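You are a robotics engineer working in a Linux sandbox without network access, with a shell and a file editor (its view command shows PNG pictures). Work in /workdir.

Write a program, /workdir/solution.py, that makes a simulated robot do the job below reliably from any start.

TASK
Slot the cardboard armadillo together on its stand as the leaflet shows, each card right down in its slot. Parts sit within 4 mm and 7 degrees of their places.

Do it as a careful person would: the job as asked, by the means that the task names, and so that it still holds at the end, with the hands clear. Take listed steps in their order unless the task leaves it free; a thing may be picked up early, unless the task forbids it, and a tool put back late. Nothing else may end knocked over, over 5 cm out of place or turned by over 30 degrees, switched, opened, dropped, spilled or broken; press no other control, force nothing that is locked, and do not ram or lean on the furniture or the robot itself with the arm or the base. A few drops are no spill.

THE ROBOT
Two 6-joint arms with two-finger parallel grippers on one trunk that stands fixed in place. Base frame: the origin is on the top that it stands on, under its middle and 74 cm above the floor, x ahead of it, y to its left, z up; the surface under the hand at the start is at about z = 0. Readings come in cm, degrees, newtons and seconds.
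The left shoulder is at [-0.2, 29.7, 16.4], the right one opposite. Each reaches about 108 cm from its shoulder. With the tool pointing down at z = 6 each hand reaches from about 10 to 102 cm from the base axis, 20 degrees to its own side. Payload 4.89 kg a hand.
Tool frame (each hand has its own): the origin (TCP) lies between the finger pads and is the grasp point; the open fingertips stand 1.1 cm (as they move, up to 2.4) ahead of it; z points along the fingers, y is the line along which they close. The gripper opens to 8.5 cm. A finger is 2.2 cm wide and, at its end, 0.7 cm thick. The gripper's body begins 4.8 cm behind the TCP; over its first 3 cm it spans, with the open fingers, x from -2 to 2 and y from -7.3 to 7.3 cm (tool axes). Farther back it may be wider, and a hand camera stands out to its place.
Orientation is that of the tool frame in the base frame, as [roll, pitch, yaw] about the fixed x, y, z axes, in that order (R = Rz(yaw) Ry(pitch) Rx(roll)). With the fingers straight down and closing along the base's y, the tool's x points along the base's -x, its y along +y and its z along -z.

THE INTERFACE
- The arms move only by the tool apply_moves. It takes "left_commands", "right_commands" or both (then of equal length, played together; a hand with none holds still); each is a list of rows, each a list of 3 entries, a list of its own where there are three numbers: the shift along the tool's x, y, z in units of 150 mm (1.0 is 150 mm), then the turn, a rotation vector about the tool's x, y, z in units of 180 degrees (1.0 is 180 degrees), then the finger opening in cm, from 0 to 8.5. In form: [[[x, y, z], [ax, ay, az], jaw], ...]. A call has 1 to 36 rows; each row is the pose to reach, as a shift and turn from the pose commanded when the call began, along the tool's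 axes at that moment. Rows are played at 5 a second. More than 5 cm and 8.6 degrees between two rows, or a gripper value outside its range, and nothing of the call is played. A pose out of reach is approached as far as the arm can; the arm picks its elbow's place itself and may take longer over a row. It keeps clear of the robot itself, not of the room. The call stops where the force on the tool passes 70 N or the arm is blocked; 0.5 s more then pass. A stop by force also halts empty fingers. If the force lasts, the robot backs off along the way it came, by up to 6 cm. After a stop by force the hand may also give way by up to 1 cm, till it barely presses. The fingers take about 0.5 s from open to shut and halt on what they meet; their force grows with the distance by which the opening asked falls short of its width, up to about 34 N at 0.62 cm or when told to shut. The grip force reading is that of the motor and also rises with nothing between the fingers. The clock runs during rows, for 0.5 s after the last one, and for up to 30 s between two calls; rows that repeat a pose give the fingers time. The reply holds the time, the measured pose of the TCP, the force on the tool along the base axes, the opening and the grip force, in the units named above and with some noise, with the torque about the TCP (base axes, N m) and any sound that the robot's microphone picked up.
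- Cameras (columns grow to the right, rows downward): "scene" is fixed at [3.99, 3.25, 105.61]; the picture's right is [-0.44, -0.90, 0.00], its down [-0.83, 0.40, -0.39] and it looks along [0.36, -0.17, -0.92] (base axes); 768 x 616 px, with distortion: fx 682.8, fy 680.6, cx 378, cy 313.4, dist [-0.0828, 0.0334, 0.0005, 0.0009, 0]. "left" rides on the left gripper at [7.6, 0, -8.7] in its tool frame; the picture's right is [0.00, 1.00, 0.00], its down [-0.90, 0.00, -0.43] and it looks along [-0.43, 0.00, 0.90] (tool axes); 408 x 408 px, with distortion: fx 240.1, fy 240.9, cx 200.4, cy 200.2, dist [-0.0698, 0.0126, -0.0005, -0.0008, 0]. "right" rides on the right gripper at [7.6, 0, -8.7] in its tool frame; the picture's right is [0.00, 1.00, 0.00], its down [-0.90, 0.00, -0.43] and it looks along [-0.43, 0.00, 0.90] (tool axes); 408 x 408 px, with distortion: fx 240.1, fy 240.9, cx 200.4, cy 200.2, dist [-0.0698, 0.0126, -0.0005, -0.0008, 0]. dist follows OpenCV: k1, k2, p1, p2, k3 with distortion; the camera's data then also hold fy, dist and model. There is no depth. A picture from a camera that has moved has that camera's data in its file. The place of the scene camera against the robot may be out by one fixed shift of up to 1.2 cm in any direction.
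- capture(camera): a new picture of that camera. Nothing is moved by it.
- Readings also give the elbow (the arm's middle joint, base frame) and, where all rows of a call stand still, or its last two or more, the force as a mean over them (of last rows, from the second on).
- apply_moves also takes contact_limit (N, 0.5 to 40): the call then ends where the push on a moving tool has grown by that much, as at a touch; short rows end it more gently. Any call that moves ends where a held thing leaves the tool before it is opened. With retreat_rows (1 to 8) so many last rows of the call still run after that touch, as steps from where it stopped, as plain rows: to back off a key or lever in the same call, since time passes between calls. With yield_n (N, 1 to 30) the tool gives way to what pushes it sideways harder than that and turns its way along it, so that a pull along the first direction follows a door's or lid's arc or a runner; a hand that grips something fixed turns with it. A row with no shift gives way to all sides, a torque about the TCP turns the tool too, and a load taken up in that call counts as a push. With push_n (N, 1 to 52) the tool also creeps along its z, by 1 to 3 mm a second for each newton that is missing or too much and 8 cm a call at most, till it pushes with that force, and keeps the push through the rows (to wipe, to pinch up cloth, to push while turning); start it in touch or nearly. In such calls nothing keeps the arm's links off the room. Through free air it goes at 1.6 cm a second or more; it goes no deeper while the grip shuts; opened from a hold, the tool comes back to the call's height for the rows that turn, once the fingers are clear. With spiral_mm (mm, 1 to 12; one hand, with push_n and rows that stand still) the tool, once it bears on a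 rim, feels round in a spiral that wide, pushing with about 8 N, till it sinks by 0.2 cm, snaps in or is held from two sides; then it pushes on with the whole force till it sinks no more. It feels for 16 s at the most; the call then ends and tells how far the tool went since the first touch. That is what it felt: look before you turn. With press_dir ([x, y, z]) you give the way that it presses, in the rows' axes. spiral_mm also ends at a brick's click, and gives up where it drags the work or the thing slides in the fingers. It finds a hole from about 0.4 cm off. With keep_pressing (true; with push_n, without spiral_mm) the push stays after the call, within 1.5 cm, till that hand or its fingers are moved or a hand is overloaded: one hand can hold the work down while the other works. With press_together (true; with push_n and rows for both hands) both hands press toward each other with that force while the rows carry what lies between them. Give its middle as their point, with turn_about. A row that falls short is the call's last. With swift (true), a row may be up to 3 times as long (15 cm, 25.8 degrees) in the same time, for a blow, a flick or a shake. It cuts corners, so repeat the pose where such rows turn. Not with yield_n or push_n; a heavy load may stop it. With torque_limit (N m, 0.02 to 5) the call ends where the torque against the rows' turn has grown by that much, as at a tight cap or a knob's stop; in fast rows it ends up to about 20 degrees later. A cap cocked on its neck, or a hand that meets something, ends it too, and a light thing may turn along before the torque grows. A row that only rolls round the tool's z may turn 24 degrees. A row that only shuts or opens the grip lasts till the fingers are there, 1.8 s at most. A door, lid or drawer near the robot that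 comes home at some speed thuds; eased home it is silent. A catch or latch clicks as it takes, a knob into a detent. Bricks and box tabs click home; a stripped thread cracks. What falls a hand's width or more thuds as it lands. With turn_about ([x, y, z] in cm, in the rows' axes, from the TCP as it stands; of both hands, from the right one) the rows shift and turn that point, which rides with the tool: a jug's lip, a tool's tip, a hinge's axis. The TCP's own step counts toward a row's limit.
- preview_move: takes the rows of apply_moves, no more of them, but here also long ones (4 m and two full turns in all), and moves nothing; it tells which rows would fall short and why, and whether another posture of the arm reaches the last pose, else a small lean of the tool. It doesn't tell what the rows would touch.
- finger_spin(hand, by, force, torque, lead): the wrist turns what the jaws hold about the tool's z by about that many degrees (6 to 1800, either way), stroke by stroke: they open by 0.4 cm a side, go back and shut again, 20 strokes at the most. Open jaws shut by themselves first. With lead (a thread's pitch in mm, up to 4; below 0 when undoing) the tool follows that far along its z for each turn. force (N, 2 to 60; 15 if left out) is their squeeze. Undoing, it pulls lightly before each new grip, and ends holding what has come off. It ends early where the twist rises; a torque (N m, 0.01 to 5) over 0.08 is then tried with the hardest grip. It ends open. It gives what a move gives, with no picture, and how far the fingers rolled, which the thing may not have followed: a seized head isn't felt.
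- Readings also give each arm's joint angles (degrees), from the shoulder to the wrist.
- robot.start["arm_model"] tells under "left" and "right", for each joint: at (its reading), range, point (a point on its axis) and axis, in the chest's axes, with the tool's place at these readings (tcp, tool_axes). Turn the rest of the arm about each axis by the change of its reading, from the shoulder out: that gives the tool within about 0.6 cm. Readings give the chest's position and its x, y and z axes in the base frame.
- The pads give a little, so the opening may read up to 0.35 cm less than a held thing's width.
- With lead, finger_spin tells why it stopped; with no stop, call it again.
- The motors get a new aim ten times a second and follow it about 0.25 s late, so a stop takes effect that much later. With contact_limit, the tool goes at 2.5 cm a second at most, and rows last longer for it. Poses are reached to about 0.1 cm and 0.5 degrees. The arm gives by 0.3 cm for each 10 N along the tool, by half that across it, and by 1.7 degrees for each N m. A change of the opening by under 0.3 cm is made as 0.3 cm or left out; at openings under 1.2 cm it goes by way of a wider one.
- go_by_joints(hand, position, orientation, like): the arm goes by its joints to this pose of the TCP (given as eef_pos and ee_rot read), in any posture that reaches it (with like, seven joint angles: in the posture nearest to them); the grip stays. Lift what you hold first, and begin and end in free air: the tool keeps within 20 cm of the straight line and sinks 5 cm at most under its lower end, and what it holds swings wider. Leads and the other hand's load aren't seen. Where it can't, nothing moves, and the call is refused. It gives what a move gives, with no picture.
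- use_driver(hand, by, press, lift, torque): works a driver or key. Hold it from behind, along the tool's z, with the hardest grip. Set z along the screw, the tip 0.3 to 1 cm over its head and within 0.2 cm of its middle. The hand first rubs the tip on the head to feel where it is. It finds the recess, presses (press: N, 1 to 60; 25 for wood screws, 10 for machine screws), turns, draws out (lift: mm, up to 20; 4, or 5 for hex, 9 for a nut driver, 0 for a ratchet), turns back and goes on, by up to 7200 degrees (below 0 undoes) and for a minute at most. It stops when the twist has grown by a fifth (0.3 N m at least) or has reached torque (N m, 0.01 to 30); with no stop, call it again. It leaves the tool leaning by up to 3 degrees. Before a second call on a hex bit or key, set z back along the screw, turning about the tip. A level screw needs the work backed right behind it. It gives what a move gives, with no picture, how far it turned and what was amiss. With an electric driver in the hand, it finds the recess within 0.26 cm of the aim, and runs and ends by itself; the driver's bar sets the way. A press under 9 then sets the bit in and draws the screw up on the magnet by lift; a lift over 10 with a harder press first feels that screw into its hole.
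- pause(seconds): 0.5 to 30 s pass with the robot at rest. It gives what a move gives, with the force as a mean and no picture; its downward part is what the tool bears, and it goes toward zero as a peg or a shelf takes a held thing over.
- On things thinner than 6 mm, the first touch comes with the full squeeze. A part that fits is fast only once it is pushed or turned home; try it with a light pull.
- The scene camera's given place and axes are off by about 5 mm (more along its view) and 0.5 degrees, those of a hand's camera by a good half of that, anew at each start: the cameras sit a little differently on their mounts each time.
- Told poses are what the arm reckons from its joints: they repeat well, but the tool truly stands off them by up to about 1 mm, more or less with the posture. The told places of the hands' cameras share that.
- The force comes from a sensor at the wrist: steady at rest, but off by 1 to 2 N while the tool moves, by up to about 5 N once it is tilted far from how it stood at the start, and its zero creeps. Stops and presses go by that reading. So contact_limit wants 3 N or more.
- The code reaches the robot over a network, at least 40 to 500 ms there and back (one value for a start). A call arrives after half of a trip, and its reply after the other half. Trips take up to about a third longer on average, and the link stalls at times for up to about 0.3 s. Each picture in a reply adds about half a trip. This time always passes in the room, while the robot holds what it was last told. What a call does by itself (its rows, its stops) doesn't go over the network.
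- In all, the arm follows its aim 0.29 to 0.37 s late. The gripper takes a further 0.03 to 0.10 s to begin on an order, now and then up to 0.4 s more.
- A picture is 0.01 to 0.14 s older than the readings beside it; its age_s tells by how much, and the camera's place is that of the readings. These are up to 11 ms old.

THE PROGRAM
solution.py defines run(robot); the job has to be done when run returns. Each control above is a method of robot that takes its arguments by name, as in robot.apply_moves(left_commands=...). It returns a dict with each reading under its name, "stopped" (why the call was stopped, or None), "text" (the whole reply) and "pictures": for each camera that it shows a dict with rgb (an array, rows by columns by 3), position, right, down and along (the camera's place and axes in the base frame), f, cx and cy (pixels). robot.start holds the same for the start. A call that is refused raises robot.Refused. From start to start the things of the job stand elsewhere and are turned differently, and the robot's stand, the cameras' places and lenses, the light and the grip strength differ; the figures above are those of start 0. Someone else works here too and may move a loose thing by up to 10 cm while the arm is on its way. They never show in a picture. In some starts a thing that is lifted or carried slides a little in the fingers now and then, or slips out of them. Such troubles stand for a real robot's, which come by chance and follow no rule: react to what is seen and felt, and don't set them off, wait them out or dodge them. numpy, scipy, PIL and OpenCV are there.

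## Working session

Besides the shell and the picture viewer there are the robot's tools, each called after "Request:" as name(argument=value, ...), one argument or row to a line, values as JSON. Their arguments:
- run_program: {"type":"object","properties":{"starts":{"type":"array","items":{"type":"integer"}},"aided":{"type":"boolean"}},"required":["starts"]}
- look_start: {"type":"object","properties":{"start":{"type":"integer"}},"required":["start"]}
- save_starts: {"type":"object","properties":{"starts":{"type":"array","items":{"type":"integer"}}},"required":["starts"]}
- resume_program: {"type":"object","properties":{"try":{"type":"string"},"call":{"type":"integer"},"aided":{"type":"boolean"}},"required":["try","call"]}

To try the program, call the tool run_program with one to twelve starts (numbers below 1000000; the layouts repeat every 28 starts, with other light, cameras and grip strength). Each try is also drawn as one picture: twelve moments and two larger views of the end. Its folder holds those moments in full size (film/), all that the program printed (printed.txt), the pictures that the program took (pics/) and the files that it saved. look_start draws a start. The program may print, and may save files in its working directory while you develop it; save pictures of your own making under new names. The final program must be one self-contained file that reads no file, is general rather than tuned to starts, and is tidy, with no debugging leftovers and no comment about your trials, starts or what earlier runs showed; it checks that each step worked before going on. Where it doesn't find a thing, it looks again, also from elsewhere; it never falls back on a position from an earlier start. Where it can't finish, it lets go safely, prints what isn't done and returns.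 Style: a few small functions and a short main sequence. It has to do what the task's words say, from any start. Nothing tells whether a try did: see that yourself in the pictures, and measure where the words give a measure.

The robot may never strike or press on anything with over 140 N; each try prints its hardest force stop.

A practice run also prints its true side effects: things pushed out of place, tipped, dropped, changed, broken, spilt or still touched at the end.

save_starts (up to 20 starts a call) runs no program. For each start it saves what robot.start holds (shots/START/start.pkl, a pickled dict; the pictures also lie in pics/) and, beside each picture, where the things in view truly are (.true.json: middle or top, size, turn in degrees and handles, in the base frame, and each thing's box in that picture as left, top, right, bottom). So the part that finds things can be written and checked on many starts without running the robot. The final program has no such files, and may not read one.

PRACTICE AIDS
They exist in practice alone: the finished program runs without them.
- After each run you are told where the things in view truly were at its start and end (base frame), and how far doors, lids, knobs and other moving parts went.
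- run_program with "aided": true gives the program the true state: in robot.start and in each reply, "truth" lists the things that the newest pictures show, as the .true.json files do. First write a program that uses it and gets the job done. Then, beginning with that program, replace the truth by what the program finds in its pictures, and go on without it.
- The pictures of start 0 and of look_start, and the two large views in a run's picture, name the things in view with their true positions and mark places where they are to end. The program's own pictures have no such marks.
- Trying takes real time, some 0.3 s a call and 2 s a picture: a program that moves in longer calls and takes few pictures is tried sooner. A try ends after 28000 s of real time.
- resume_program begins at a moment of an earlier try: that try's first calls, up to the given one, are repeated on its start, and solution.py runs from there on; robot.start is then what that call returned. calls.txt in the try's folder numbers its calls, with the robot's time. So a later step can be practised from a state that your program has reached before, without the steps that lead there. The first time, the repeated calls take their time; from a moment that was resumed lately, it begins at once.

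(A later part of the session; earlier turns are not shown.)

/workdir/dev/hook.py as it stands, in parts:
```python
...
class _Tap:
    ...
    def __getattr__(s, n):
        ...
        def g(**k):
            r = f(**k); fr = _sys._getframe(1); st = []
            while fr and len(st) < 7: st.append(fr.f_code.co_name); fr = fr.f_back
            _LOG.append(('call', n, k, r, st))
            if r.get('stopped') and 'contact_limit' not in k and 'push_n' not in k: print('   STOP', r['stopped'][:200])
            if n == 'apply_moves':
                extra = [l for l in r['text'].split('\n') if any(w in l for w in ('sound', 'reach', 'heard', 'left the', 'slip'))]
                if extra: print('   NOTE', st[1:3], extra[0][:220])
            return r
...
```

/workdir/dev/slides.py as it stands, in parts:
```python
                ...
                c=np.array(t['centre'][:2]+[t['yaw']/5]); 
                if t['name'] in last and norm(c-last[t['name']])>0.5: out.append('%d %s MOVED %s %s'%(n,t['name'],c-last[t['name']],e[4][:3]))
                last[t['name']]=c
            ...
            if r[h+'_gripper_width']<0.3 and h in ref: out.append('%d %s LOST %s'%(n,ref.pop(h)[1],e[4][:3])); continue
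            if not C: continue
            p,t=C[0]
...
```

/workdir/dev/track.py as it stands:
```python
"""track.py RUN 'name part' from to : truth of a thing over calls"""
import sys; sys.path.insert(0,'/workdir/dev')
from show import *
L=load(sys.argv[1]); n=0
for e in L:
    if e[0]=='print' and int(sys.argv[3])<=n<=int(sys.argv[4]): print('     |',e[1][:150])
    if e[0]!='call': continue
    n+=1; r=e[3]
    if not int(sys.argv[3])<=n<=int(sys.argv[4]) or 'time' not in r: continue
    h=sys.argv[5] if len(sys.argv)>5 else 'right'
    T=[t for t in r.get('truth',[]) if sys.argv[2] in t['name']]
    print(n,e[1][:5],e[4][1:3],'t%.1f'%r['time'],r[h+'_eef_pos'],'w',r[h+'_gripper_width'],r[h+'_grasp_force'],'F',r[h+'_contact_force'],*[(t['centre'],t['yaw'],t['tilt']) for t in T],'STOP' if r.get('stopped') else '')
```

Request:
run_program(
  starts=[0,3,4,7,13,16,19,21,1,2],
  aided=true,
)

```text
start 0: the program ran to its end; ended at 897 s after 351 calls; force stops 0; side effects: none; picture: runs/018_start0/film.png
truly, at the start (base frame, cm): slotted stand middle [36.2, -6.2, 1.2], turned 159.0 degrees; leg card middle [38.7, 23.3, 4.0], turned -93.0 degrees; leg card middle [38.4, 17.8, 4.0], turned -93.0 degrees; small gold band middle [42.0, -23.8, 3.7], turned -98.0 degrees; small silver band middle [27.5, -26.5, 4.4], turned -98.0 degrees; large gold band middle [40.6, -33.3, 4.8], turned -98.0 degrees; large silver band middle [26.8, -31.3, 5.0], turned -98.0 degrees; large gold band middle [26.1, -36.0, 4.8], turned -98.0 degrees; small silver band middle [28.2, -21.8, 4.4], turned -98.0 degrees; small gold band middle [41.3, -28.6, 3.7], turned -98.0 degrees; ear card middle [26.7, 23.8, 3.9], turned -93.0 degrees; black tail ring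 middle [26.4, 18.3, 2.9], turned -93.0 degrees; long body card middle [32.9, 29.5, 4.3], turned 177.0 degrees; armadillo leaflet middle [61.0, -2.0, 13.3], turned -90.0 degrees; band board middle [34.0, -29.9, 1.0], turned -98.0 degrees; yellow duster middle [24.2, -62.8, 1.5], its own corners [[33.6, -69.1, 0.1], [30.9, -54.0, 2.0], [14.4, -58.0, 0.1], [21.9, -73.4, 0.1]], 30% lying open
truly, at the end (base frame, cm): slotted stand middle [36.2, -6.3, 1.2], turned 159.0 degrees; small gold band middle [28.9, -3.5, 8.7], turned 159.0 degrees; small silver band middle [41.0, -8.2, 9.1], turned -22.0 degrees; large gold band middle [38.6, -7.3, 9.3], turned -21.0 degrees; large silver band middle [36.2, -6.3, 9.3], turned -22.0 degrees; large gold band middle [33.7, -5.4, 9.3], turned -22.0 degrees; small silver band middle [31.3, -4.4, 9.1], turned 158.0 degrees; small gold band middle [43.4, -9.2, 8.7], turned -21.0 degrees; ear card middle [45.9, -10.2, 9.1], turned -22.0 degrees; black tail ring middle [26.4, -2.5, 7.5], turned 159.0 degrees; long body card middle [36.1, -6.3, 8.3], turned 159.0 degrees; red painting t-shirt middle [31.9, 58.7, 3.2], its own corners (two of the hem, then the upper outer ends) [[31.4, 66.6, 0.1], [32.4, 59.4, 0.1], [22.1, 53.8, 0.1], [39.6, 64.2, 0.1]], the middle of its top edge [29.7, 50.4, 0.5], 21% lying open; yellow duster middle [24.2, -62.8, 1.5], its own corners [[33.6, -69.1, 0.1], [30.9, -54.0, 2.0], [14.4, -58.0, 0.1], [21.9, -73.4, 0.1]], 30% lying open; band board middle [34.0, -30.2, 1.0], turned -98.0 degrees; body board middle [32.7, 23.5, 1.0], turned -93.0 degrees

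start 3: the program ran to its end; ended at 865 s after 351 calls; force stops 0; side effects: none; picture: runs/018_start3/film.png
truly, at the start (base frame, cm): slotted stand middle [35.7, -17.6, 1.2], turned -160.0 degrees; leg card middle [44.0, 11.6, 4.0], turned -89.0 degrees; leg card middle [44.0, 6.1, 4.0], turned -89.0 degrees; small gold band middle [47.2, -32.1, 3.7], turned -91.0 degrees; small silver band middle [33.1, -36.6, 4.4], turned -91.0 degrees; large gold band middle [47.0, -41.7, 4.8], turned -91.0 degrees; large silver band middle [33.0, -41.4, 5.0], turned -91.0 degrees; large gold band middle [32.9, -46.2, 4.8], turned -91.0 degrees; small silver band middle [33.2, -31.8, 4.4], turned -91.0 degrees; small gold band middle [47.1, -36.9, 3.7], turned -91.0 degrees; ear card middle [32.0, 11.5, 3.9], turned -89.0 degrees; black tail ring middle [32.0, 6.0, 2.9], turned -89.0 degrees; long body card middle [37.8, 17.6, 4.3], turned -179.0 degrees; armadillo leaflet middle [66.0, -12.0, 13.3], turned -90.0 degrees; yellow duster middle [29.2, -72.8, 1.5], its own corners [[38.6, -79.1, 0.1], [35.9, -64.0, 2.0], [19.4, -68.0, 0.1], [26.9, -83.4, 0.1]], 30% lying open; body board middle [38.0, 11.6, 1.0], turned -89.0 degrees
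truly, at the end (base frame, cm): slotted stand middle [36.0, -17.4, 1.2], turned -161.0 degrees; leg card middle [32.4, -18.7, 4.4], turned -161.0 degrees; leg card middle [39.7, -16.1, 4.4], turned -161.0 degrees; small gold band middle [43.4, -14.9, 8.7], turned -160.0 degrees; small silver band middle [31.2, -19.2, 9.2], turned 19.0 degrees; large gold band middle [38.5, -16.6, 9.3], turned 20.0 degrees; large silver band middle [36.1, -17.4, 9.3], turned 19.0 degrees; large gold band middle [33.6, -18.3, 9.3], turned 19.0 degrees; small silver band middle [41.0, -15.7, 9.1], turned -161.0 degrees; small gold band middle [28.7, -20.0, 8.7], turned 18.0 degrees; ear card middle [46.0, -13.9, 9.1], turned -160.0 degrees; long body card middle [36.0, -17.5, 8.3], turned -161.0 degrees; red painting t-shirt middle [36.9, 48.7, 3.2], its own corners (two of the hem, then the upper outer ends) [[36.4, 56.6, 0.1], [37.4, 49.4, 0.1], [27.1, 43.8, 0.1], [44.6, 54.2, 0.1]], the middle of its top edge [34.7, 40.4, 0.5], 21% lying open; band board middle [40.0, -39.4, 1.0], turned -91.0 degrees; yellow duster middle [29.2, -72.8, 1.5], its own corners [[38.6, -79.1, 0.1], [35.9, -64.0, 2.0], [19.4, -68.0, 0.1], [26.9, -83.4, 0.1]], 30% lying open

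start 4: the program ran to its end; ended at 567 s after 234 calls; force stops 0; side effects: ar band5 is still touched; picture: runs/018_start4/film.png
truly, at the start (base frame, cm): slotted stand middle [29.6, -2.1, 1.2], turned 96.0 degrees; leg card middle [34.0, 20.0, 4.0], turned -90.0 degrees; leg card middle [34.0, 14.5, 4.0], turned -90.0 degrees; small gold band middle [35.0, -25.5, 3.7], turned -81.0 degrees; large gold band middle [36.5, -35.0, 4.8], turned -81.0 degrees; large silver band middle [22.7, -37.1, 5.0], turned -81.0 degrees; small silver band middle [21.2, -27.6, 4.4], turned -81.0 degrees; small gold band middle [35.7, -30.2, 3.7], turned -81.0 degrees; ear card middle [22.0, 20.0, 3.9], turned -90.0 degrees; black tail ring middle [22.0, 14.5, 2.9], turned -90.0 degrees; long body card middle [27.9, 26.0, 4.3], turned -180.0 degrees; armadillo leaflet middle [56.4, -8.3, 13.3], turned -89.0 degrees; band board middle [29.2, -33.7, 1.0], turned -81.0 degrees; body board middle [28.0, 20.0, 1.0], turned -90.0 degrees
truly, at the end (base frame, cm): slotted stand middle [29.4, -1.9, 1.2], turned 95.0 degrees; leg card middle [29.1, 2.0, 4.4], turned -85.0 degrees; leg card middle [29.8, -5.8, 4.4], turned -85.0 degrees; small gold band middle [35.0, -25.5, 3.7], turned -81.0 degrees; small silver band middle [21.9, -32.4, 4.4], turned -81.0 degrees; large gold band middle [29.6, -4.5, 9.3], turned -81.0 degrees; large silver band middle [29.4, -1.9, 9.3], turned -86.0 degrees; large gold band middle [29.2, 0.7, 9.3], turned -86.0 degrees; small silver band middle [42.6, 52.0, 30.3], turned -90.0 degrees; small gold band middle [35.7, -30.2, 3.7], turned -81.0 degrees; ear card middle [22.0, 20.0, 3.9], turned -90.0 degrees; black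 tail ring middle [22.0, 14.5, 2.9], turned -90.0 degrees; long body card middle [29.4, -1.8, 8.3], turned 94.0 degrees; band board middle [29.2, -33.7, 1.0], turned -81.0 degrees; yellow duster middle [19.2, -67.8, 1.5], its own corners [[28.6, -74.1, 0.1], [25.9, -59.0, 2.0], [9.4, -63.0, 0.1], [16.9, -78.4, 0.1]], 30% lying open

start 7: the program ran to its end; ended at 672 s after 313 calls; force stops 0; side effects: none; picture: runs/018_start7/film.png
truly, at the start (base frame, cm): slotted stand middle [35.9, 2.1, 1.2], turned -174.0 degrees; leg card middle [38.7, 23.4, 4.0], turned -92.0 degrees; leg card middle [38.5, 17.9, 4.0], turned -92.0 degrees; small gold band middle [40.5, -24.3, 3.7], turned -95.0 degrees; small silver band middle [26.1, -27.8, 4.4], turned -95.0 degrees; large gold band middle [39.7, -33.9, 4.8], turned -95.0 degrees; large silver band middle [25.7, -32.6, 5.0], turned -95.0 degrees; large gold band middle [25.3, -37.4, 4.8], turned -95.0 degrees; small silver band middle [26.6, -23.1, 4.4], turned -95.0 degrees; small gold band middle [40.1, -29.1, 3.7], turned -95.0 degrees; ear card middle [26.7, 23.8, 3.9], turned -92.0 degrees; black tail ring middle [26.6, 18.3, 2.9], turned -92.0 degrees; long body card middle [32.8, 29.6, 4.3], turned 178.0 degrees; armadillo leaflet middle [60.2, 2.3, 13.3], turned -91.0 degrees; band board middle [32.9, -30.9, 1.0], turned -95.0 degrees; body board middle [32.7, 23.6, 1.0], turned -92.0 degrees
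truly, at the end (base frame, cm): slotted stand middle [35.9, 2.1, 1.2], turned -174.0 degrees; leg card middle [39.8, 2.6, 4.4], turned -174.0 degrees; small gold band middle [43.7, 3.0, 8.7], turned -174.0 degrees; small silver band middle [30.8, 1.7, 9.2], turned 6.0 degrees; large gold band middle [38.6, 2.5, 9.3], turned 5.0 degrees; large silver band middle [36.0, 2.2, 9.3], turned 6.0 degrees; large gold band middle [33.4, 1.9, 9.3], turned 6.0 degrees; small silver band middle [41.2, 2.7, 9.1], turned -173.0 degrees; small gold band middle [36.6, -9.6, 0.3], turned 24.0 degrees; ear card middle [26.7, 23.8, 3.9], turned -92.0 degrees; long body card middle [35.9, 2.2, 8.3], turned -174.0 degrees; red painting t-shirt middle [31.9, 58.7, 3.2], its own corners (two of the hem, then the upper outer ends) [[31.4, 66.6, 0.1], [32.4, 59.4, 0.1], [22.1, 53.8, 0.1], [39.6, 64.2, 0.1]], the middle of its top edge [29.7, 50.4, 0.5], 21% lying open; yellow duster middle [24.2, -62.8, 1.5], its own corners [[33.6, -69.1, 0.1], [30.9, -54.0, 2.0], [14.4, -58.0, 0.1], [21.9, -73.4, 0.1]], 30% lying open; band board middle [32.9, -30.9, 1.0], turned -95.0 degrees; body board middle [32.7, 23.6, 1.0], turned -92.0 degrees

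start 13: the program ran to its end; ended at 816 s after 350 calls; force stops 0; side effects: none; picture: runs/018_start13/film.png
truly, at the start (base frame, cm): slotted stand middle [29.5, 1.4, 1.2], turned 160.0 degrees; leg card middle [39.0, 25.0, 4.0], turned -90.0 degrees; leg card middle [39.0, 19.5, 4.0], turned -90.0 degrees; small gold band middle [42.1, -22.8, 3.7], turned -91.0 degrees; small silver band middle [28.0, -27.3, 4.4], turned -91.0 degrees; large gold band middle [41.9, -32.4, 4.8], turned -91.0 degrees; large silver band middle [27.9, -32.1, 5.0], turned -91.0 degrees; large gold band middle [27.8, -36.9, 4.8], turned -91.0 degrees; small silver band middle [28.1, -22.5, 4.4], turned -91.0 degrees; small gold band middle [42.0, -27.6, 3.7], turned -91.0 degrees; ear card middle [27.0, 25.0, 3.9], turned -90.0 degrees; black tail ring middle [27.0, 19.5, 2.9], turned -90.0 degrees; long body card middle [32.9, 31.0, 4.3], turned -180.0 degrees; armadillo leaflet middle [61.0, -2.0, 13.3], turned -90.0 degrees; band board middle [35.0, -29.9, 1.0], turned -91.0 degrees; yellow duster middle [24.2, -62.8, 1.5], its own corners [[33.6, -69.1, 0.1], [30.9, -54.0, 2.0], [14.4, -58.0, 0.1], [21.9, -73.4, 0.1]], 30% lying open
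truly, at the end (base frame, cm): slotted stand middle [29.6, 1.4, 1.2], turned 159.0 degrees; leg card middle [25.9, 2.8, 4.4], turned 159.0 degrees; small gold band middle [22.3, 4.3, 8.8], turned 160.0 degrees; small silver band middle [24.7, 3.3, 9.1], turned 158.0 degrees; ear card middle [39.3, -2.4, 9.1], turned -21.0 degrees; black tail ring middle [19.8, 5.2, 7.5], turned 159.0 degrees; long body card middle [29.5, 1.5, 8.3], turned 159.0 degrees; yellow duster middle [24.2, -62.8, 1.5], its own corners [[33.6, -69.1, 0.1], [30.9, -54.0, 2.0], [14.4, -58.0, 0.1], [21.9, -73.4, 0.1]], 30% lying open; band board middle [35.0, -29.9, 1.0], turned -91.0 degrees; body board middle [33.0, 25.1, 1.0], turned -90.0 degrees

start 16: the program ran to its end; ended at 424 s after 233 calls; force stops 0; side effects: none; picture: runs/018_start16/film.png
truly, at the start (base frame, cm): slotted stand middle [29.5, 0.8, 1.2], turned -163.0 degrees; leg card middle [34.0, 20.0, 4.0], turned -90.0 degrees; leg card middle [34.0, 14.5, 4.0], turned -90.0 degrees; small gold band middle [34.7, -27.9, 3.7], turned -88.0 degrees; small silver band middle [20.9, -33.2, 4.4], turned -88.0 degrees; large gold band middle [35.0, -37.5, 4.8], turned -88.0 degrees; large silver band middle [21.0, -38.0, 5.0], turned -88.0 degrees; large gold band middle [21.2, -42.8, 4.8], turned -88.0 degrees; small silver band middle [20.7, -28.4, 4.4], turned -88.0 degrees; small gold band middle [34.9, -32.7, 3.7], turned -88.0 degrees; ear card middle [22.0, 20.0, 3.9], turned -90.0 degrees; black tail ring middle [22.0, 14.5, 2.9], turned -90.0 degrees; long body card middle [27.9, 26.0, 4.3], turned 180.0 degrees; armadillo leaflet middle [55.1, -7.8, 13.3], turned -91.0 degrees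; band board middle [27.9, -35.3, 1.0], turned -88.0 degrees
truly, at the end (base frame, cm): slotted stand middle [29.5, 0.8, 1.2], turned -163.0 degrees; leg card middle [25.9, -0.3, 4.4], turned -163.0 degrees; small gold band middle [34.7, -27.9, 3.7], turned -88.0 degrees; small silver band middle [20.9, -33.2, 4.4], turned -88.0 degrees; large gold band middle [32.1, 1.6, 9.3], turned 17.0 degrees; large silver band middle [29.6, 0.8, 9.3], turned 17.0 degrees; large gold band middle [27.1, 0.0, 9.3], turned 18.0 degrees; small silver band middle [20.7, -28.4, 4.4], turned -88.0 degrees; small gold band middle [34.9, -32.6, 3.7], turned -88.0 degrees; long body card middle [29.5, 0.8, 8.3], turned -163.0 degrees; band board middle [27.9, -35.3, 1.0], turned -88.0 degrees; armadillo leaflet middle [55.1, -7.8, 13.3], turned -91.0 degrees; yellow duster middle [19.2, -67.8, 1.5], its own corners [[28.6, -74.1, 0.1], [25.9, -59.1, 2.0], [9.4, -63.0, 0.1], [16.9, -78.4, 0.1]], 30% lying open

start 19: the program ran to its end; ended at 571 s after 252 calls; force stops 0; side effects: none; picture: runs/018_start19/film.png
truly, at the start (base frame, cm): slotted stand middle [29.5, -4.2, 1.2], turned 161.0 degrees; leg card middle [39.0, 25.0, 4.0], turned -90.0 degrees; leg card middle [39.0, 19.5, 4.0], turned -90.0 degrees; small gold band middle [40.2, -22.3, 3.7], turned -93.0 degrees; small silver band middle [25.9, -26.3, 4.4], turned -93.0 degrees; large gold band middle [39.6, -31.9, 4.8], turned -93.0 degrees; large silver band middle [25.6, -31.1, 5.0], turned -93.0 degrees; large gold band middle [25.3, -35.9, 4.8], turned -93.0 degrees; small silver band middle [26.2, -21.5, 4.4], turned -93.0 degrees; small gold band middle [39.9, -27.1, 3.7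], turned -93.0 degrees; ear card middle [27.0, 25.0, 3.9], turned -90.0 degrees; black tail ring middle [27.0, 19.5, 2.9], turned -90.0 degrees; long body card middle [32.9, 31.0, 4.3], turned -180.0 degrees; armadillo leaflet middle [61.0, -2.0, 13.3], turned -90.0 degrees; body board middle [33.0, 25.0, 1.0], turned -90.0 degrees; band board middle [32.7, -29.1, 1.0], turned -93.0 degrees
truly, at the end (base frame, cm): slotted stand middle [29.5, -4.2, 1.2], turned 161.0 degrees; leg card middle [25.8, -3.0, 4.4], turned 161.0 degrees; small gold band middle [40.2, -22.3, 3.7], turned -93.0 degrees; small silver band middle [29.7, -18.0, 1.3], turned 63.0 degrees; large gold band middle [32.0, -5.1, 9.3], turned -19.0 degrees; large silver band middle [29.6, -4.2, 9.3], turned -19.0 degrees; large gold band middle [27.1, -3.4, 9.3], turned -19.0 degrees; small silver band middle [24.7, -2.5, 9.1], turned 161.0 degrees; small gold band middle [39.9, -27.1, 3.7], turned -93.0 degrees; ear card middle [27.0, 25.0, 3.9], turned -90.0 degrees; black tail ring middle [27.0, 19.5, 2.9], turned -90.0 degrees; long body card middle [29.5, -4.2, 8.3], turned 161.0 degrees; red painting t-shirt middle [31.9, 58.7, 3.2], its own corners (two of the hem, then the upper outer ends) [[31.4, 66.6, 0.1], [32.4, 59.4, 0.1], [22.1, 53.8, 0.1], [39.6, 64.2, 0.1]], the middle of its top edge [29.7, 50.4, 0.5], 21% lying open; yellow duster middle [24.2, -62.8, 1.5], its own corners [[33.6, -69.1, 0.1], [30.9, -54.0, 2.0], [14.4, -58.0, 0.1], [21.9, -73.4, 0.1]], 30% lying open; band board middle [32.7, -29.1, 1.0], turned -93.0 degrees; body board middle [33.0, 25.0, 1.0], turned -90.0 degrees

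start 21: the program ran to its end; ended at 789 s after 361 calls; force stops 0; side effects: none; picture: runs/018_start21/film.png
truly, at the start (base frame, cm): slotted stand middle [26.2, -8.8, 1.2], turned -81.0 degrees; leg card middle [32.9, 17.9, 4.0], turned -99.0 degrees; leg card middle [32.0, 12.4, 4.0], turned -99.0 degrees; small gold band middle [36.9, -26.4, 3.7], turned -92.0 degrees; small silver band middle [22.7, -30.6, 4.4], turned -92.0 degrees; large gold band middle [36.5, -36.0, 4.8], turned -92.0 degrees; large silver band middle [22.5, -35.4, 5.0], turned -92.0 degrees; large gold band middle [22.3, -40.2, 4.8], turned -92.0 degrees; small silver band middle [22.9, -25.8, 4.4], turned -92.0 degrees; small gold band middle [36.7, -31.2, 3.7], turned -92.0 degrees; ear card middle [21.1, 19.8, 3.9], turned -99.0 degrees; black tail ring middle [20.2, 14.4, 2.9], turned -99.0 degrees; long body card middle [27.9, 24.8, 4.3], turned 171.0 degrees; armadillo leaflet middle [56.0, -7.0, 13.3], turned -90.0 degrees; band board middle [29.6, -33.3, 1.0], turned -92.0 degrees; body board middle [27.0, 18.8, 1.0], turned -99.0 degrees
truly, at the end (base frame, cm): slotted stand middle [26.3, -8.8, 1.2], turned -80.0 degrees; leg card middle [25.7, -4.9, 4.4], turned -80.0 degrees; leg card middle [27.0, -12.6, 4.4], turned -81.0 degrees; small gold band middle [25.1, -1.1, 8.7], turned -80.0 degrees; small silver band middle [27.3, -13.9, 9.1], turned -80.0 degrees; large gold band middle [26.8, -11.3, 9.3], turned -78.0 degrees; large silver band middle [26.4, -8.8, 9.3], turned -76.0 degrees; large gold band middle [26.0, -6.2, 9.3], turned -79.0 degrees; small silver band middle [25.6, -3.6, 9.1], turned -78.0 degrees; small gold band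 middle [27.7, -16.5, 8.7], turned -80.0 degrees; ear card middle [28.2, -19.1, 9.1], turned -81.0 degrees; black tail ring middle [24.7, 1.6, 7.5], turned -80.0 degrees; long body card middle [26.4, -8.7, 8.3], turned 100.0 degrees; red painting t-shirt middle [26.9, 53.7, 3.2], its own corners (two of the hem, then the upper outer ends) [[26.4, 61.6, 0.1], [27.4, 54.4, 0.1], [17.1, 48.8, 0.1], [34.6, 59.2, 0.1]], the middle of its top edge [24.7, 45.4, 0.5], 21% lying open; band board middle [29.6, -33.4, 1.0], turned -92.0 degrees; yellow duster middle [19.2, -67.8, 1.5], its own corners [[28.6, -74.1, 0.1], [25.9, -59.0, 2.0], [9.4, -63.0, 0.1], [16.9, -78.4, 0.1]], 30% lying open

start 1: the program ran to its end; ended at 783 s after 350 calls; force stops 0; side effects: none; picture: runs/018_start1/film.png
truly, at the start (base frame, cm): slotted stand middle [35.3, 0.9, 1.2], turned 4.0 degrees; leg card middle [44.0, 25.0, 4.0], turned -90.0 degrees; leg card middle [44.0, 19.5, 4.0], turned -90.0 degrees; small gold band middle [46.7, -20.6, 3.7], turned -92.0 degrees; small silver band middle [32.5, -24.9, 4.4], turned -92.0 degrees; large gold band middle [46.3, -30.2, 4.8], turned -92.0 degrees; large silver band middle [32.3, -29.7, 5.0], turned -92.0 degrees; large gold band middle [32.1, -34.5, 4.8], turned -92.0 degrees; small silver band middle [32.7, -20.1, 4.4], turned -92.0 degrees; small gold band middle [46.5, -25.4, 3.7], turned -92.0 degrees; ear card middle [32.0, 25.0, 3.9], turned -90.0 degrees; black tail ring middle [32.0, 19.5, 2.9], turned -90.0 degrees; long body card middle [37.9, 31.0, 4.3], turned -180.0 degrees; armadillo leaflet middle [66.2, -1.8, 13.3], turned -90.0 degrees; band board middle [39.4, -27.6, 1.0], turned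 -92.0 degrees; body board middle [38.0, 25.0, 1.0], turned -90.0 degrees
truly, at the end (base frame, cm): slotted stand middle [35.4, 0.7, 1.2], turned 4.0 degrees; leg card middle [31.6, 0.4, 4.4], turned -176.0 degrees; leg card middle [39.4, 0.9, 4.4], turned -176.0 degrees; small gold band middle [43.3, 1.2, 8.7], turned -175.0 degrees; small silver band middle [30.3, 0.3, 9.1], turned 4.0 degrees; large gold band middle [38.1, 0.9, 9.3], turned 4.0 degrees; large silver band middle [35.5, 0.7, 9.3], turned 4.0 degrees; large gold band middle [32.9, 0.5, 9.3], turned 4.0 degrees; small silver band middle [40.7, 1.0, 9.1], turned -176.0 degrees; small gold band middle [27.7, 0.1, 8.7], turned 4.0 degrees; ear card middle [46.0, 1.4, 9.1], turned -176.0 degrees; black tail ring middle [25.0, -0.1, 7.5], turned 4.0 degrees; long body card middle [35.4, 0.7, 8.3], turned -176.0 degrees; red painting t-shirt middle [36.9, 58.7, 3.2], its own corners (two of the hem, then the upper outer ends) [[36.4, 66.6, 0.1], [37.4, 59.4, 0.1], [27.1, 53.8, 0.1], [44.6, 64.2, 0.1]], the middle of its top edge [34.7, 50.4, 0.5], 21% lying open; yellow duster middle [29.2, -62.8, 1.5], its own corners [[38.6, -69.1, 0.1], [35.9, -54.0, 2.0], [19.4, -58.0, 0.1], [26.9, -73.4, 0.1]], 30% lying open; band board middle [39.4, -27.9, 1.0], turned -92.0 degrees

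start 2: the program ran to its end; ended at 751 s after 357 calls; force stops 0; side effects: none; picture: runs/018_start2/film.png
truly, at the start (base frame, cm): slotted stand middle [35.4, -4.9, 1.2], turned -53.0 degrees; leg card middle [43.9, 17.7, 4.0], turned -94.0 degrees; leg card middle [43.6, 12.2, 4.0], turned -94.0 degrees; small gold band middle [44.2, -28.0, 3.7], turned -91.0 degrees; small silver band middle [30.1, -32.6, 4.4], turned -91.0 degrees; large gold band middle [44.0, -37.6, 4.8], turned -91.0 degrees; large silver band middle [30.0, -37.4, 5.0], turned -91.0 degrees; large gold band middle [29.9, -42.2, 4.8], turned -91.0 degrees; small silver band middle [30.2, -27.8, 4.4], turned -91.0 degrees; small gold band middle [44.1, -32.8, 3.7], turned -91.0 degrees; ear card middle [32.0, 18.5, 3.9], turned -94.0 degrees; black tail ring middle [31.6, 13.0, 2.9], turned -94.0 degrees; long body card middle [38.3, 24.1, 4.3], turned 176.0 degrees; armadillo leaflet middle [66.0, -7.0, 13.3], turned -90.0 degrees; band board middle [37.0, -35.1, 1.0], turned -91.0 degrees; body board middle [38.0, 18.1, 1.0], turned -94.0 degrees
truly, at the end (base frame, cm): slotted stand middle [35.4, -5.0, 1.2], turned -53.0 degrees; leg card middle [33.1, -1.9, 4.4], turned -53.0 degrees; leg card middle [37.7, -8.1, 4.4], turned -53.0 degrees; small gold band middle [30.7, 1.2, 8.7], turned -53.0 degrees; small silver band middle [38.5, -9.2, 9.1], turned -53.0 degrees; large gold band middle [37.0, -7.1, 9.3], turned -53.0 degrees; large silver band middle [35.4, -5.0, 9.3], turned -54.0 degrees; large gold band middle [33.8, -2.9, 9.3], turned -53.0 degrees; small silver band middle [32.3, -0.8, 9.2], turned -53.0 degrees; small gold band middle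 [40.1, -11.3, 8.7], turned -53.0 degrees; ear card middle [41.7, -13.4, 9.1], turned -53.0 degrees; black tail ring middle [29.1, 3.4, 7.5], turned -53.0 degrees; long body card middle [35.3, -4.9, 8.3], turned 127.0 degrees; band board middle [37.0, -35.1, 1.0], turned -91.0 degrees; yellow duster middle [29.2, -67.8, 1.5], its own corners [[38.6, -74.1, 0.1], [35.9, -59.0, 2.0], [19.4, -63.0, 0.1], [26.9, -78.4, 0.1]], 30% lying open
```

```bash
cd /workdir && python3 dev/rep.py 018; python3 dev/slides.py 018
```

```text
018_start0 FLCl SLCl BCl LSBr FLGBr SLGBr FSSBl SSSBr FSGBl SSGBr TRl(B0.79)(P-0.19) ECr/-15 897.1
018_start1 FLCl(B1.48)(S0.08) <stopped in row 2 (left hand): it sank and bears again, or is held from two sides; the commanded pose is now the measured one> SLCl(B1.11)(S0.) BCl LSBr FLGBr SLGBr FSSBl SSSBr FSGBl SSGBr TRr(H0.62,0.12,-0.0,0.0)(P-0.20) ECl <locate 172 score 0.33 share 0.61 [0.06 0.04] 0.17> 782.9
018_start2 FLCl SLCl BCl LSBr FLGBr SLGBr FSSBl <['<genexpr>', 'move'] left: row 2 (row 2: the arm would meet the other arm; short by 0.6 cm and 0.0 degrees)> <first small silver band: the fingers could not get round it> FSSBl/-15 SSSBr FSGBl SSGBr TRl(P-0.20) ECr 750.5
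018_start3 FLCl(B1.1)(S0.05) SLCl BCl LSBr FLGBr SLGBr <['<genexpr>', 'move'] left: row 24 (row 24: joint 3 at its end (1 is at the shoulder); short by 3.4 cm and 0.0 degrees)> FSSBl SSSBr <['<genexpr>', 'move'] left: row 23 (row 23: joint 3 at its end (1 is at the shoulder); short by 3.2 cm and 0.0 degrees)> FSGBl SSGBr TRr <locate 172 score 0.32 share 0.67 [-0.03 -0.03] -0.06>(B0.92)(P-0.22) ECl 865.0
018_start4 FLCl SLCl(B1.17)(S0.03) BCl LSBr/-15 FLGBr SLGBr/-15 FSSBl/-35 <['<genexpr>', 'move'] left: row 2 (row 2: the arm would meet the other arm; short by 1.0 cm and 0.0 degrees)>(H0.93,5.42,0.1,-55.2) <first small silver band: stopped in row 15 (left hand): the arm was blocked; the commanded pose is now the measured one>(H0.95,0.3,-0.75,-6.5) <first small silver band: stopped in row 16 (left hand): the arm was blocked; the commanded pose is now the measured one> <first small silver band: stopped in row 16 (left hand): the arm was blocked (forearm on something outside); the commanded pose is now the measured one> <first small silver band: stopped in row 15 (left hand): the arm was blocked; the commanded pose is now the measured one> <first small silver band: stopped in row 15 (left hand): the arm was blocked; the commanded pose is now the measured one> <not done: the first small silver band could not be fitted> 567.2
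018_start7 FLCl SLCl BCl(H0.6,0.05,-0.46,0.4) LSBr FLGBr(H0.95,1.0,-2.86,-0.0) SLGBr/-15 FSSBl/-15 SSSBr FSGBl(P-0.17) SSGBr <['<genexpr>', 'move'] heard: thud> <second small gold band: it slipped out of the fingers> SSGBr <second small gold band: it was not between the fingers> SSGBr <second small gold band: it was not between the fingers> SSGBr <second small gold band: it was not between the fingers> SSGBr <second small gold band: it was not between the fingers> <not done: the second small gold band could not be fitted> 672.4
018_start13 FLCl SLCl(B1.14)(S0.04) BCl LSBr FLGBr SLGBr FSSBl SSSBr FSGBl SSGBr TRl(P-0.22) ECr/-15 816.0
018_start16 FLCl SLCl BCl LSBr/-15 FLGBr SLGBr/-15 FSSBl/-35 <['<genexpr>', 'move'] left: row 5 (row 5: the arm would meet the other arm; short by 2.2 cm and 6.0 degrees)> <['<genexpr>', 'move'] left: row 3 (row 3: the arm would meet the other arm; short by 3.1 cm and 2.0 degrees)> <first small silver band: the fingers could not get round it> <['<genexpr>', 'move'] left: row 2 (row 2: the arm would meet the other arm; short by 4.0 cm and 0.0 degrees)> FSSBl/-35 <['<genexpr>', 'move'] left: row 5 (row 5: the arm would meet the other arm; short by 2.2 cm and 6.0 degrees)> <['<genexpr>', 'move'] left: row 3 (row 3: the arm would meet the other arm; short by 3.1 cm and 2.0 degrees)> <first small silver band: the fingers could not get round it> <['<genexpr>', 'move'] left: row 2 (row 2: the arm would meet the other arm; short by 4.0 cm and 0.0 degrees)> FSSBl/-35 <['<genexpr>', 'move'] left: row 5 (row 5: the arm would meet the other arm; short by 2.5 cm and 6.0 degrees)> <['<genexpr>', 'move'] left: row 3 (row 3: the arm would meet the other arm; short by 3.2 cm and 2.0 degrees)> <first small silver band: the fingers could not get round it> <['<genexpr>',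 'move'] left: row 1 (row 1: the arm would meet the other arm; short by 0.4 cm and 0.0 degrees)> FSSBl/-35 <['<genexpr>', 'move'] left: row 5 (row 5: the arm would meet the other arm; short by 2.2 cm and 6.0 degrees)> <['<genexpr>', 'move'] left: row 3 (row 3: the arm would meet the other arm; short by 2.9 cm and 2.0 degrees)> <first small silver band: the fingers could not get round it> <['<genexpr>', 'move'] left: row 2 (row 2: the arm would meet the other arm; short by 4.0 cm and 0.0 degrees)> FSSBl/-35 <['<genexpr>', 'move'] left: row 5 (row 5: the arm would meet the other arm; short by 2.5 cm and 6.0 degrees)> <['<genexpr>', 'move'] left: row 3 (row 3: the arm would meet the other arm; short by 3.3 cm and 2.0 degrees)> <first small silver band: the fingers could not get round it> <['<genexpr>', 'move'] left: row 1 (row 1: the arm would meet the other arm; short by 0.5 cm and 0.0 degrees)> <not done: the first small silver band could not be fitted> 423.9
018_start19 FLCl SLCl BCl LSBr FLGBr SLGBr/-15(B0.29) FSSBl SSSBr <['<genexpr>', 'move'] heard: thud> <second small silver band: it slipped out of the fingers> SSSBr <second small silver band: it was not between the fingers> SSSBr <second small silver band: it was not between the fingers> SSSBr <second small silver band: it was not between the fingers> SSSBr <second small silver band: it was not between the fingers> <not done: the second small silver band could not be fitted> 571.2
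018_start21 FLCl <locate 172 score 0.44 share 1.00 [-0.59  0.09] -0.09> SLCl BCl LSBr/-15(P-0.16) FLGBr SLGBr/-15 FSSBl/-35(H0.95,1.08,-0.39,-11.3) SSSBr/-15 FSGBl(B1.61)(B1.61) SSGBr(P-0.17) TRl(B0.77)(P-0.24) ECr/-15 788.8
018_start0
   64 leg card LOST ['play', '<genexpr>', 'move']
   87 leg card LOST ['play', '<genexpr>', 'move']
   110 long body card LOST ['play', '<genexpr>', 'move']
   133 large silver band LOST ['play', '<genexpr>', 'move']
   156 large gold band LOST ['play', '<genexpr>', 'move']
   179 large gold band LOST ['play', '<genexpr>', 'move']
   205 small silver band LOST ['play', '<genexpr>', 'move']
   233 small silver band LOST ['play', '<genexpr>', 'move']
   261 small gold band LOST ['play', '<genexpr>', 'move']
   289 small gold band LOST ['play', '<genexpr>', 'move']
   319 black tail ring LOST ['play', '<genexpr>', 'move']
   348 ear card LOST ['play', '<genexpr>', 'move']
018_start1
   65 leg card LOST ['play', '<genexpr>', 'move']
   89 leg card LOST ['play', '<genexpr>', 'move']
   112 long body card LOST ['play', '<genexpr>', 'move']
   135 large silver band LOST ['play', '<genexpr>', 'move']
   158 large gold band LOST ['play', '<genexpr>', 'move']
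   181 large gold band LOST ['play', '<genexpr>', 'move']
   207 small silver band LOST ['play', '<genexpr>', 'move']
   235 small silver band LOST ['play', '<genexpr>', 'move']
   263 small gold band LOST ['play', '<genexpr>', 'move']
   291 small gold band LOST ['play', '<genexpr>', 'move']
   319 black tail ring LOST ['play', '<genexpr>', 'move']
   347 ear card LOST ['play', '<genexpr>', 'move']
018_start13
   64 leg card LOST ['play', '<genexpr>', 'move']
   88 leg card LOST ['play', '<genexpr>', 'move']
   111 long body card LOST ['play', '<genexpr>', 'move']
   134 large silver band LOST ['play', '<genexpr>', 'move']
   157 large gold band LOST ['play', '<genexpr>', 'move']
   180 large gold band LOST ['play', '<genexpr>', 'move']
   206 small silver band LOST ['play', '<genexpr>', 'move']
   234 small silver band LOST ['play', '<genexpr>', 'move']
   262 small gold band LOST ['play', '<genexpr>', 'move']
   290 small gold band LOST ['play', '<genexpr>', 'move']
   318 black tail ring LOST ['play', '<genexpr>', 'move']
   347 ear card LOST ['play', '<genexpr>', 'move']
018_start16
   64 leg card LOST ['play', '<genexpr>', 'move']
   87 leg card LOST ['play', '<genexpr>', 'move']
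   110 long body card LOST ['play', '<genexpr>', 'move']
   134 large silver band LOST ['play', '<genexpr>', 'move']
   157 large gold band LOST ['play', '<genexpr>', 'move']
   181 large gold band LOST ['play', '<genexpr>', 'move']
018_start19
   64 leg card LOST ['play', '<genexpr>', 'move']
   87 leg card LOST ['play', '<genexpr>', 'move']
   110 long body card LOST ['play', '<genexpr>', 'move']
   133 large silver band LOST ['play', '<genexpr>', 'move']
   156 large gold band LOST ['play', '<genexpr>', 'move']
   171 large gold band SLID [ 0.02 -0.05  0.29] t=385 ['play', '<genexpr>', 'move']
   180 large gold band LOST ['play', '<genexpr>', 'move']
   194 small silver band SLID [-0.05 -0.05  0.23] t=444 ['play', '<genexpr>', 'move']
   206 small silver band LOST ['play', '<genexpr>', 'move']
   218 small silver band LOST ['play', '<genexpr>', 'move']
018_start2
   64 leg card LOST ['play', '<genexpr>', 'move']
   87 leg card LOST ['play', '<genexpr>', 'move']
   110 long body card LOST ['play', '<genexpr>', 'move']
   133 large silver band LOST ['play', '<genexpr>', 'move']
   156 large gold band LOST ['play', '<genexpr>', 'move']
   179 large gold band LOST ['play', '<genexpr>', 'move']
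   214 small silver band LOST ['play', '<genexpr>', 'move']
   242 small silver band LOST ['play', '<genexpr>', 'move']
   270 small gold band LOST ['play', '<genexpr>', 'move']
   298 small gold band LOST ['play', '<genexpr>', 'move']
   326 black tail ring LOST ['play', '<genexpr>', 'move']
   354 ear card LOST ['play', '<genexpr>', 'move']
018_start21
   64 leg card LOST ['play', '<genexpr>', 'move']
   87 leg card LOST ['play', '<genexpr>', 'move']
   110 long body card LOST ['play', '<genexpr>', 'move']
   134 large silver band LOST ['play', '<genexpr>', 'move']
   157 large gold band LOST ['play', '<genexpr>', 'move']
   181 large gold band LOST ['play', '<genexpr>', 'move']
   193 small silver band SLID [-0.41  0.09  0.16] t=394 ['play', '<genexpr>', 'move']
   210 small silver band LOST ['play', '<genexpr>', 'move']
   239 small silver band LOST ['play', '<genexpr>', 'move']
   271 small gold band LOST ['play', '<genexpr>', 'move']
   299 small gold band LOST ['play', '<genexpr>', 'move']
   329 black tail ring LOST ['play', '<genexpr>', 'move']
   358 ear card LOST ['play', '<genexpr>', 'move']
018_start3
   65 leg card LOST ['play', '<genexpr>', 'move']
   88 leg card LOST ['play', '<genexpr>', 'move']
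   111 long body card LOST ['play', '<genexpr>', 'move']
   134 large silver band LOST ['play', '<genexpr>', 'move']
   157 large gold band LOST ['play', '<genexpr>', 'move']
   180 large gold band LOST ['play', '<genexpr>', 'move']
   206 small silver band LOST ['play', '<genexpr>', 'move']
   234 small silver band LOST ['play', '<genexpr>', 'move']
   262 small gold band LOST ['play', '<genexpr>', 'move']
   290 small gold band LOST ['play', '<genexpr>', 'move']
   320 black tail ring LOST ['play', '<genexpr>', 'move']
   348 ear card LOST ['play', '<genexpr>', 'move']
018_start4
   64 leg card LOST ['play', '<genexpr>', 'move']
   88 leg card LOST ['play', '<genexpr>', 'move']
   111 long body card LOST ['play', '<genexpr>', 'move']
   135 large silver band LOST ['play', '<genexpr>', 'move']
   158 large gold band LOST ['play', '<genexpr>', 'move']
   182 large gold band LOST ['play', '<genexpr>', 'move']
   194 small silver band SLID [-2.67  0.11 -0.04] t=444 ['play', '<genexpr>', 'move']
   201 armadillo leaflet MOVED [ 5.1 -2.  -0.2] ['play', '<genexpr>', 'move']
   201 small silver band SLID [-0.45 -0.03  0.13] t=465 ['play', '<genexpr>', 'move']
   202 small silver band SLID [-0.35  0.06  0.02] t=469 ['play', '<genexpr>', 'move']
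   203 armadillo leaflet MOVED [-1.2  0.   0. ] ['play', '<genexpr>', 'move']
   209 armadillo leaflet MOVED [2. 0. 0.] ['play', '<genexpr>', 'move']
   209 small silver band SLID [-0.21  0.07 -0.12] t=489 ['play', '<genexpr>', 'move']
   211 armadillo leaflet MOVED [-2.   0.1  0. ] ['play', '<genexpr>', 'move']
   227 armadillo leaflet MOVED [-0.6  0.1  0. ] ['play', '<genexpr>', 'move']
   234 small silver band SLID [-0.24  0.08 -0.03] t=567 ['play', '<genexpr>', 'move']
018_start7
   64 leg card LOST ['play', '<genexpr>', 'move']
   87 leg card LOST ['play', '<genexpr>', 'move']
   96 long body card SLID [-0.06  0.05  0.45] t=185 ['play', '<genexpr>', 'move']
   110 long body card LOST ['play', '<genexpr>', 'move']
   133 large silver band LOST ['play', '<genexpr>', 'move']
   141 large gold band SLID [-0.72  0.07  2.92] t=283 ['play', '<genexpr>', 'move']
   156 large gold band LOST ['play', '<genexpr>', 'move']
   180 large gold band LOST ['play', '<genexpr>', 'move']
   207 small silver band LOST ['play', '<genexpr>', 'move']
   235 small silver band LOST ['play', '<genexpr>', 'move']
   263 small gold band LOST ['play', '<genexpr>', 'move']
   279 small gold band LOST ['play', '<genexpr>', 'move']
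```

```bash
cd /workdir && sed -i "s/            if not C: continue/            if not C or r[h+'_gripper_width']<0.3: continue/; s/e\[4\]\[:3\]/[x for x in e[4] if x not in('play','<genexpr>','move')][:2]/g" dev/slides.py && sed -i "s/e\[4\]\[1:3\]/[x for x in e[4] if x not in('play','<genexpr>','move')][:1]/" dev/track.py && sed -i "s/print('   NOTE', st\[1:3\]/print('   NOTE', [x for x in st if x not in('play','<genexpr>','move')][0]/; s/len(st) < 7/len(st) < 9/" dev/hook.py; python3 dev/track.py 018_start4 'small silver' 190 196 left| cut -c1-230; python3 dev/track.py 018_start21 'small silver' 190 194 left| cut -c1-230;  python3 dev/track.py 018_start7 'small gold' 275 280 right| cut -c1-230; python3 dev/track.py 018_start7 'large gold' 139 143 right| cut -c1-230; python3 dev/track.py 018_start19 'small silver' 214 219 right| cut -c1-230; python3 dev/slides.py 018_start7
```

```text
190 apply ['pick'] t434.8 [24.27, -27.07, 14.06] w 2.04 0.1 F [-1.4, 1.7, 1.7] ([21.9, -32.4, 4.4], -81.0, 0) ([21.2, -27.7, 4.4], -81.0, 0) 
191 apply ['pick'] t438.8 [24.26, -27.11, 6.76] w 2.04 0.0 F [-1.5, 1.1, 1.1] ([21.9, -32.4, 4.4], -81.0, 0) ([21.2, -27.7, 4.4], -81.0, 0) 
192 apply ['grip'] t440.6 [24.26, -27.11, 6.77] w 0.52 25.2 F [-1.5, 1.5, 1.7] ([21.9, -32.4, 4.4], -81.0, 0) ([21.2, -27.6, 4.4], -81.0, 0) 
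193 apply ['pick'] t442.4 [24.35, -27.02, 9.81] w 0.52 25.4 F [-1.9, 1.5, 0.7] ([21.9, -32.4, 4.4], -81.0, 0) ([21.3, -27.6, 7.4], -81.0, 0) 
194 apply ['pick'] t443.7 [24.49, -26.89, 14.43] w 0.52 24.8 F [4.8, 6.9, -10.3] ([21.9, -32.4, 4.4], -81.0, 0) ([23.7, -27.0, 10.5], -81.0, 56) 
     |    NOTE ['<genexpr>', 'move'] left hand out of reach, approached as far as the arm can: row 2 (row 2: the arm would meet the other arm; short by 1.0 c
195 apply ['inspect'] t447.5 [37.8, 20.96, 26.73] w 0.52 24.9 F [0.1, 0.0, 1.5] ([21.9, -32.4, 4.4], -81.0, 0) ([38.0, 18.6, 23.4], -124.0, 89) 
196 apply ['inspect'] t452.1 [37.77, 21.04, 26.73] w 0.52 25.5 F [0.0, 0.6, 1.5] ([21.9, -32.4, 4.4], -81.0, 0) ([38.0, 18.7, 23.5], -125.0, 90) 
190 apply ['pick'] t389.0 [26.01, -25.97, 6.74] w 2.05 0.0 F [0.1, 0.7, 0.9] ([22.7, -30.7, 4.4], -92.0, 0) ([22.9, -25.9, 4.4], -92.0, 0) 
191 apply ['grip'] t390.6 [26.02, -25.96, 6.72] w 0.53 28.7 F [0.3, 0.7, 1.0] ([22.7, -30.7, 4.4], -92.0, 0) ([22.9, -25.8, 4.4], -92.0, 0) 
192 apply ['pick'] t392.4 [26.04, -25.94, 9.75] w 0.53 28.8 F [0.2, 0.0, 0.0] ([22.7, -30.7, 4.4], -92.0, 0) ([23.0, -25.8, 7.3], -92.0, 1) 
193 apply ['pick'] t394.0 [26.17, -25.86, 18.94] w 0.53 29.3 F [4.9, 3.5, -3.9] ([22.7, -30.7, 4.4], -92.0, 0) ([23.4, -25.6, 16.1], -94.0, 12) 
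194 apply ['inspect'] t397.6 [37.58, 21.07, 26.73] w 0.53 28.8 F [0.1, -1.3, -0.9] ([22.7, -30.7, 4.4], -92.0, 0) ([35.9, 19.9, 23.2], -125.0, 53) 
275 apply ['inspect'] t595.2 [38.02, -20.99, 26.95] w 0.51 40.3 F [0.2, -0.7, -0.7] ([43.7, 3.0, 8.7], -174.0, 1) ([35.9, -21.0, 24.7], -55.0, 28) 
276 apply ['inspect'] t599.8 [38.03, -21.01, 26.94] w 0.51 40.4 F [0.2, -0.4, -0.7] ([43.7, 3.0, 8.7], -174.0, 1) ([35.9, -21.0, 24.7], -55.0, 28) 
278 apply ['inspect'] t604.6 [38.03, -21.0, 26.94] w 0.51 40.1 F [0.2, -0.5, -0.6] ([43.7, 3.0, 8.7], -174.0, 1) ([35.9, -21.0, 24.7], -55.0, 28) 
     |   held share 0.92 [0.08 0.08] 0.1
279 apply ['find'] t607.3 [36.3, -2.47, 26.28] w 0.0 34.5 F [0.1, -0.5, 0.3] ([43.7, 3.0, 8.7], -174.0, 1) ([34.7, -8.8, 2.9], -23.0, 28) STOP
     |    STOP stopped in row 9 (right hand): the held thing left the tool; the commanded pose is now the measured one
     |    NOTE ['<genexpr>', 'move'] heard: thud
     | second small gold band: it slipped out of the fingers
280 apply ['grip'] t608.9 [36.3, -2.47, 26.27] w 2.0 0.1 F [0.0, -1.0, 0.0] ([43.7, 3.0, 8.7], -174.0, 1) ([36.6, -9.6, 0.3], 24.0, 90) 
139 apply ['pick'] t279.6 [41.54, -34.05, 7.76] w 2.0 0.1 F [0.3, -0.4, 0.0] ([39.6, -33.9, 4.8], -95.0, 0) ([25.3, -37.4, 4.8], -95.0, 0) 
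140 apply ['grip'] t281.2 [41.54, -34.05, 7.77] w 0.51 39.9 F [-0.2, -0.7, 0.3] ([39.7, -33.9, 4.8], -95.0, 0) ([25.3, -37.4, 4.8], -95.0, 0) 
141 apply ['pick'] t282.8 [41.52, -34.04, 10.69] w 0.51 40.4 F [-0.1, -0.6, -0.8] ([40.4, -33.9, 4.8], -95.0, 0) ([25.3, -37.4, 4.8], -95.0, 0) 
142 apply ['pick'] t284.4 [41.55, -34.14, 19.0] w 0.51 39.9 F [0.3, -0.6, -0.1] ([40.5, -34.0, 13.1], -95.0, 0) ([25.3, -37.4, 4.8], -95.0, 0) 
143 apply ['inspect'] t287.2 [38.01, -21.07, 26.97] w 0.51 40.7 F [-0.1, -0.5, -0.3] ([35.5, -19.3, 21.8], -55.0, 28) ([25.3, -37.4, 4.8], -95.0, 0) 
214 apply ['pick'] t492.0 [27.67, -26.4, 7.17] w 1.99 0.1 F [0.0, -1.5, 0.2] ([25.9, -26.3, 4.4], -93.0, 0) ([24.7, -2.5, 9.1], 161.0, 1) 
215 apply ['grip'] t493.8 [27.67, -26.4, 7.18] w 0.53 36.6 F [0.3, -1.0, 0.8] ([25.9, -26.3, 4.4], -93.0, 0) ([24.7, -2.5, 9.1], 161.0, 1) 
216 apply ['pick'] t495.8 [27.7, -26.41, 10.25] w 0.53 37.0 F [0.6, -0.8, -0.1] ([26.0, -26.4, 7.4], -93.0, 0) ([24.7, -2.5, 9.1], 161.0, 1) 
217 apply ['pick'] t497.5 [27.75, -26.43, 18.95] w 0.53 36.4 F [0.0, -0.6, -0.3] ([26.0, -26.4, 16.1], -93.0, 0) ([24.7, -2.5, 9.1], 161.0, 1) 
218 apply ['inspect'] t499.9 [36.87, -21.68, 26.15] w 0.0 31.2 F [-1.1, -1.0, -0.8] ([29.7, -18.0, 1.3], 63.0, 98) ([24.7, -2.5, 9.1], 161.0, 1) STOP
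     |    STOP stopped in row 9 (right hand): the held thing left the tool; the commanded pose is now the measured one
     |    NOTE ['<genexpr>', 'move'] heard: thud
     | second small silver band: it slipped out of the fingers
219 apply ['grip'] t501.7 [36.88, -21.68, 26.13] w 1.99 0.1 F [-1.0, -1.0, -1.1] ([29.7, -18.0, 1.3], 63.0, 98) ([24.7, -2.5, 9.1], 161.0, 1) 
018_start7
   96 long body card SLID [-0.06  0.05  0.45] t=185 ['pick', 'fit']
   141 large gold band SLID [-0.72  0.07  2.92] t=283 ['pick', 'fit']
   279 small gold band LOST ['find', 'insert']
```

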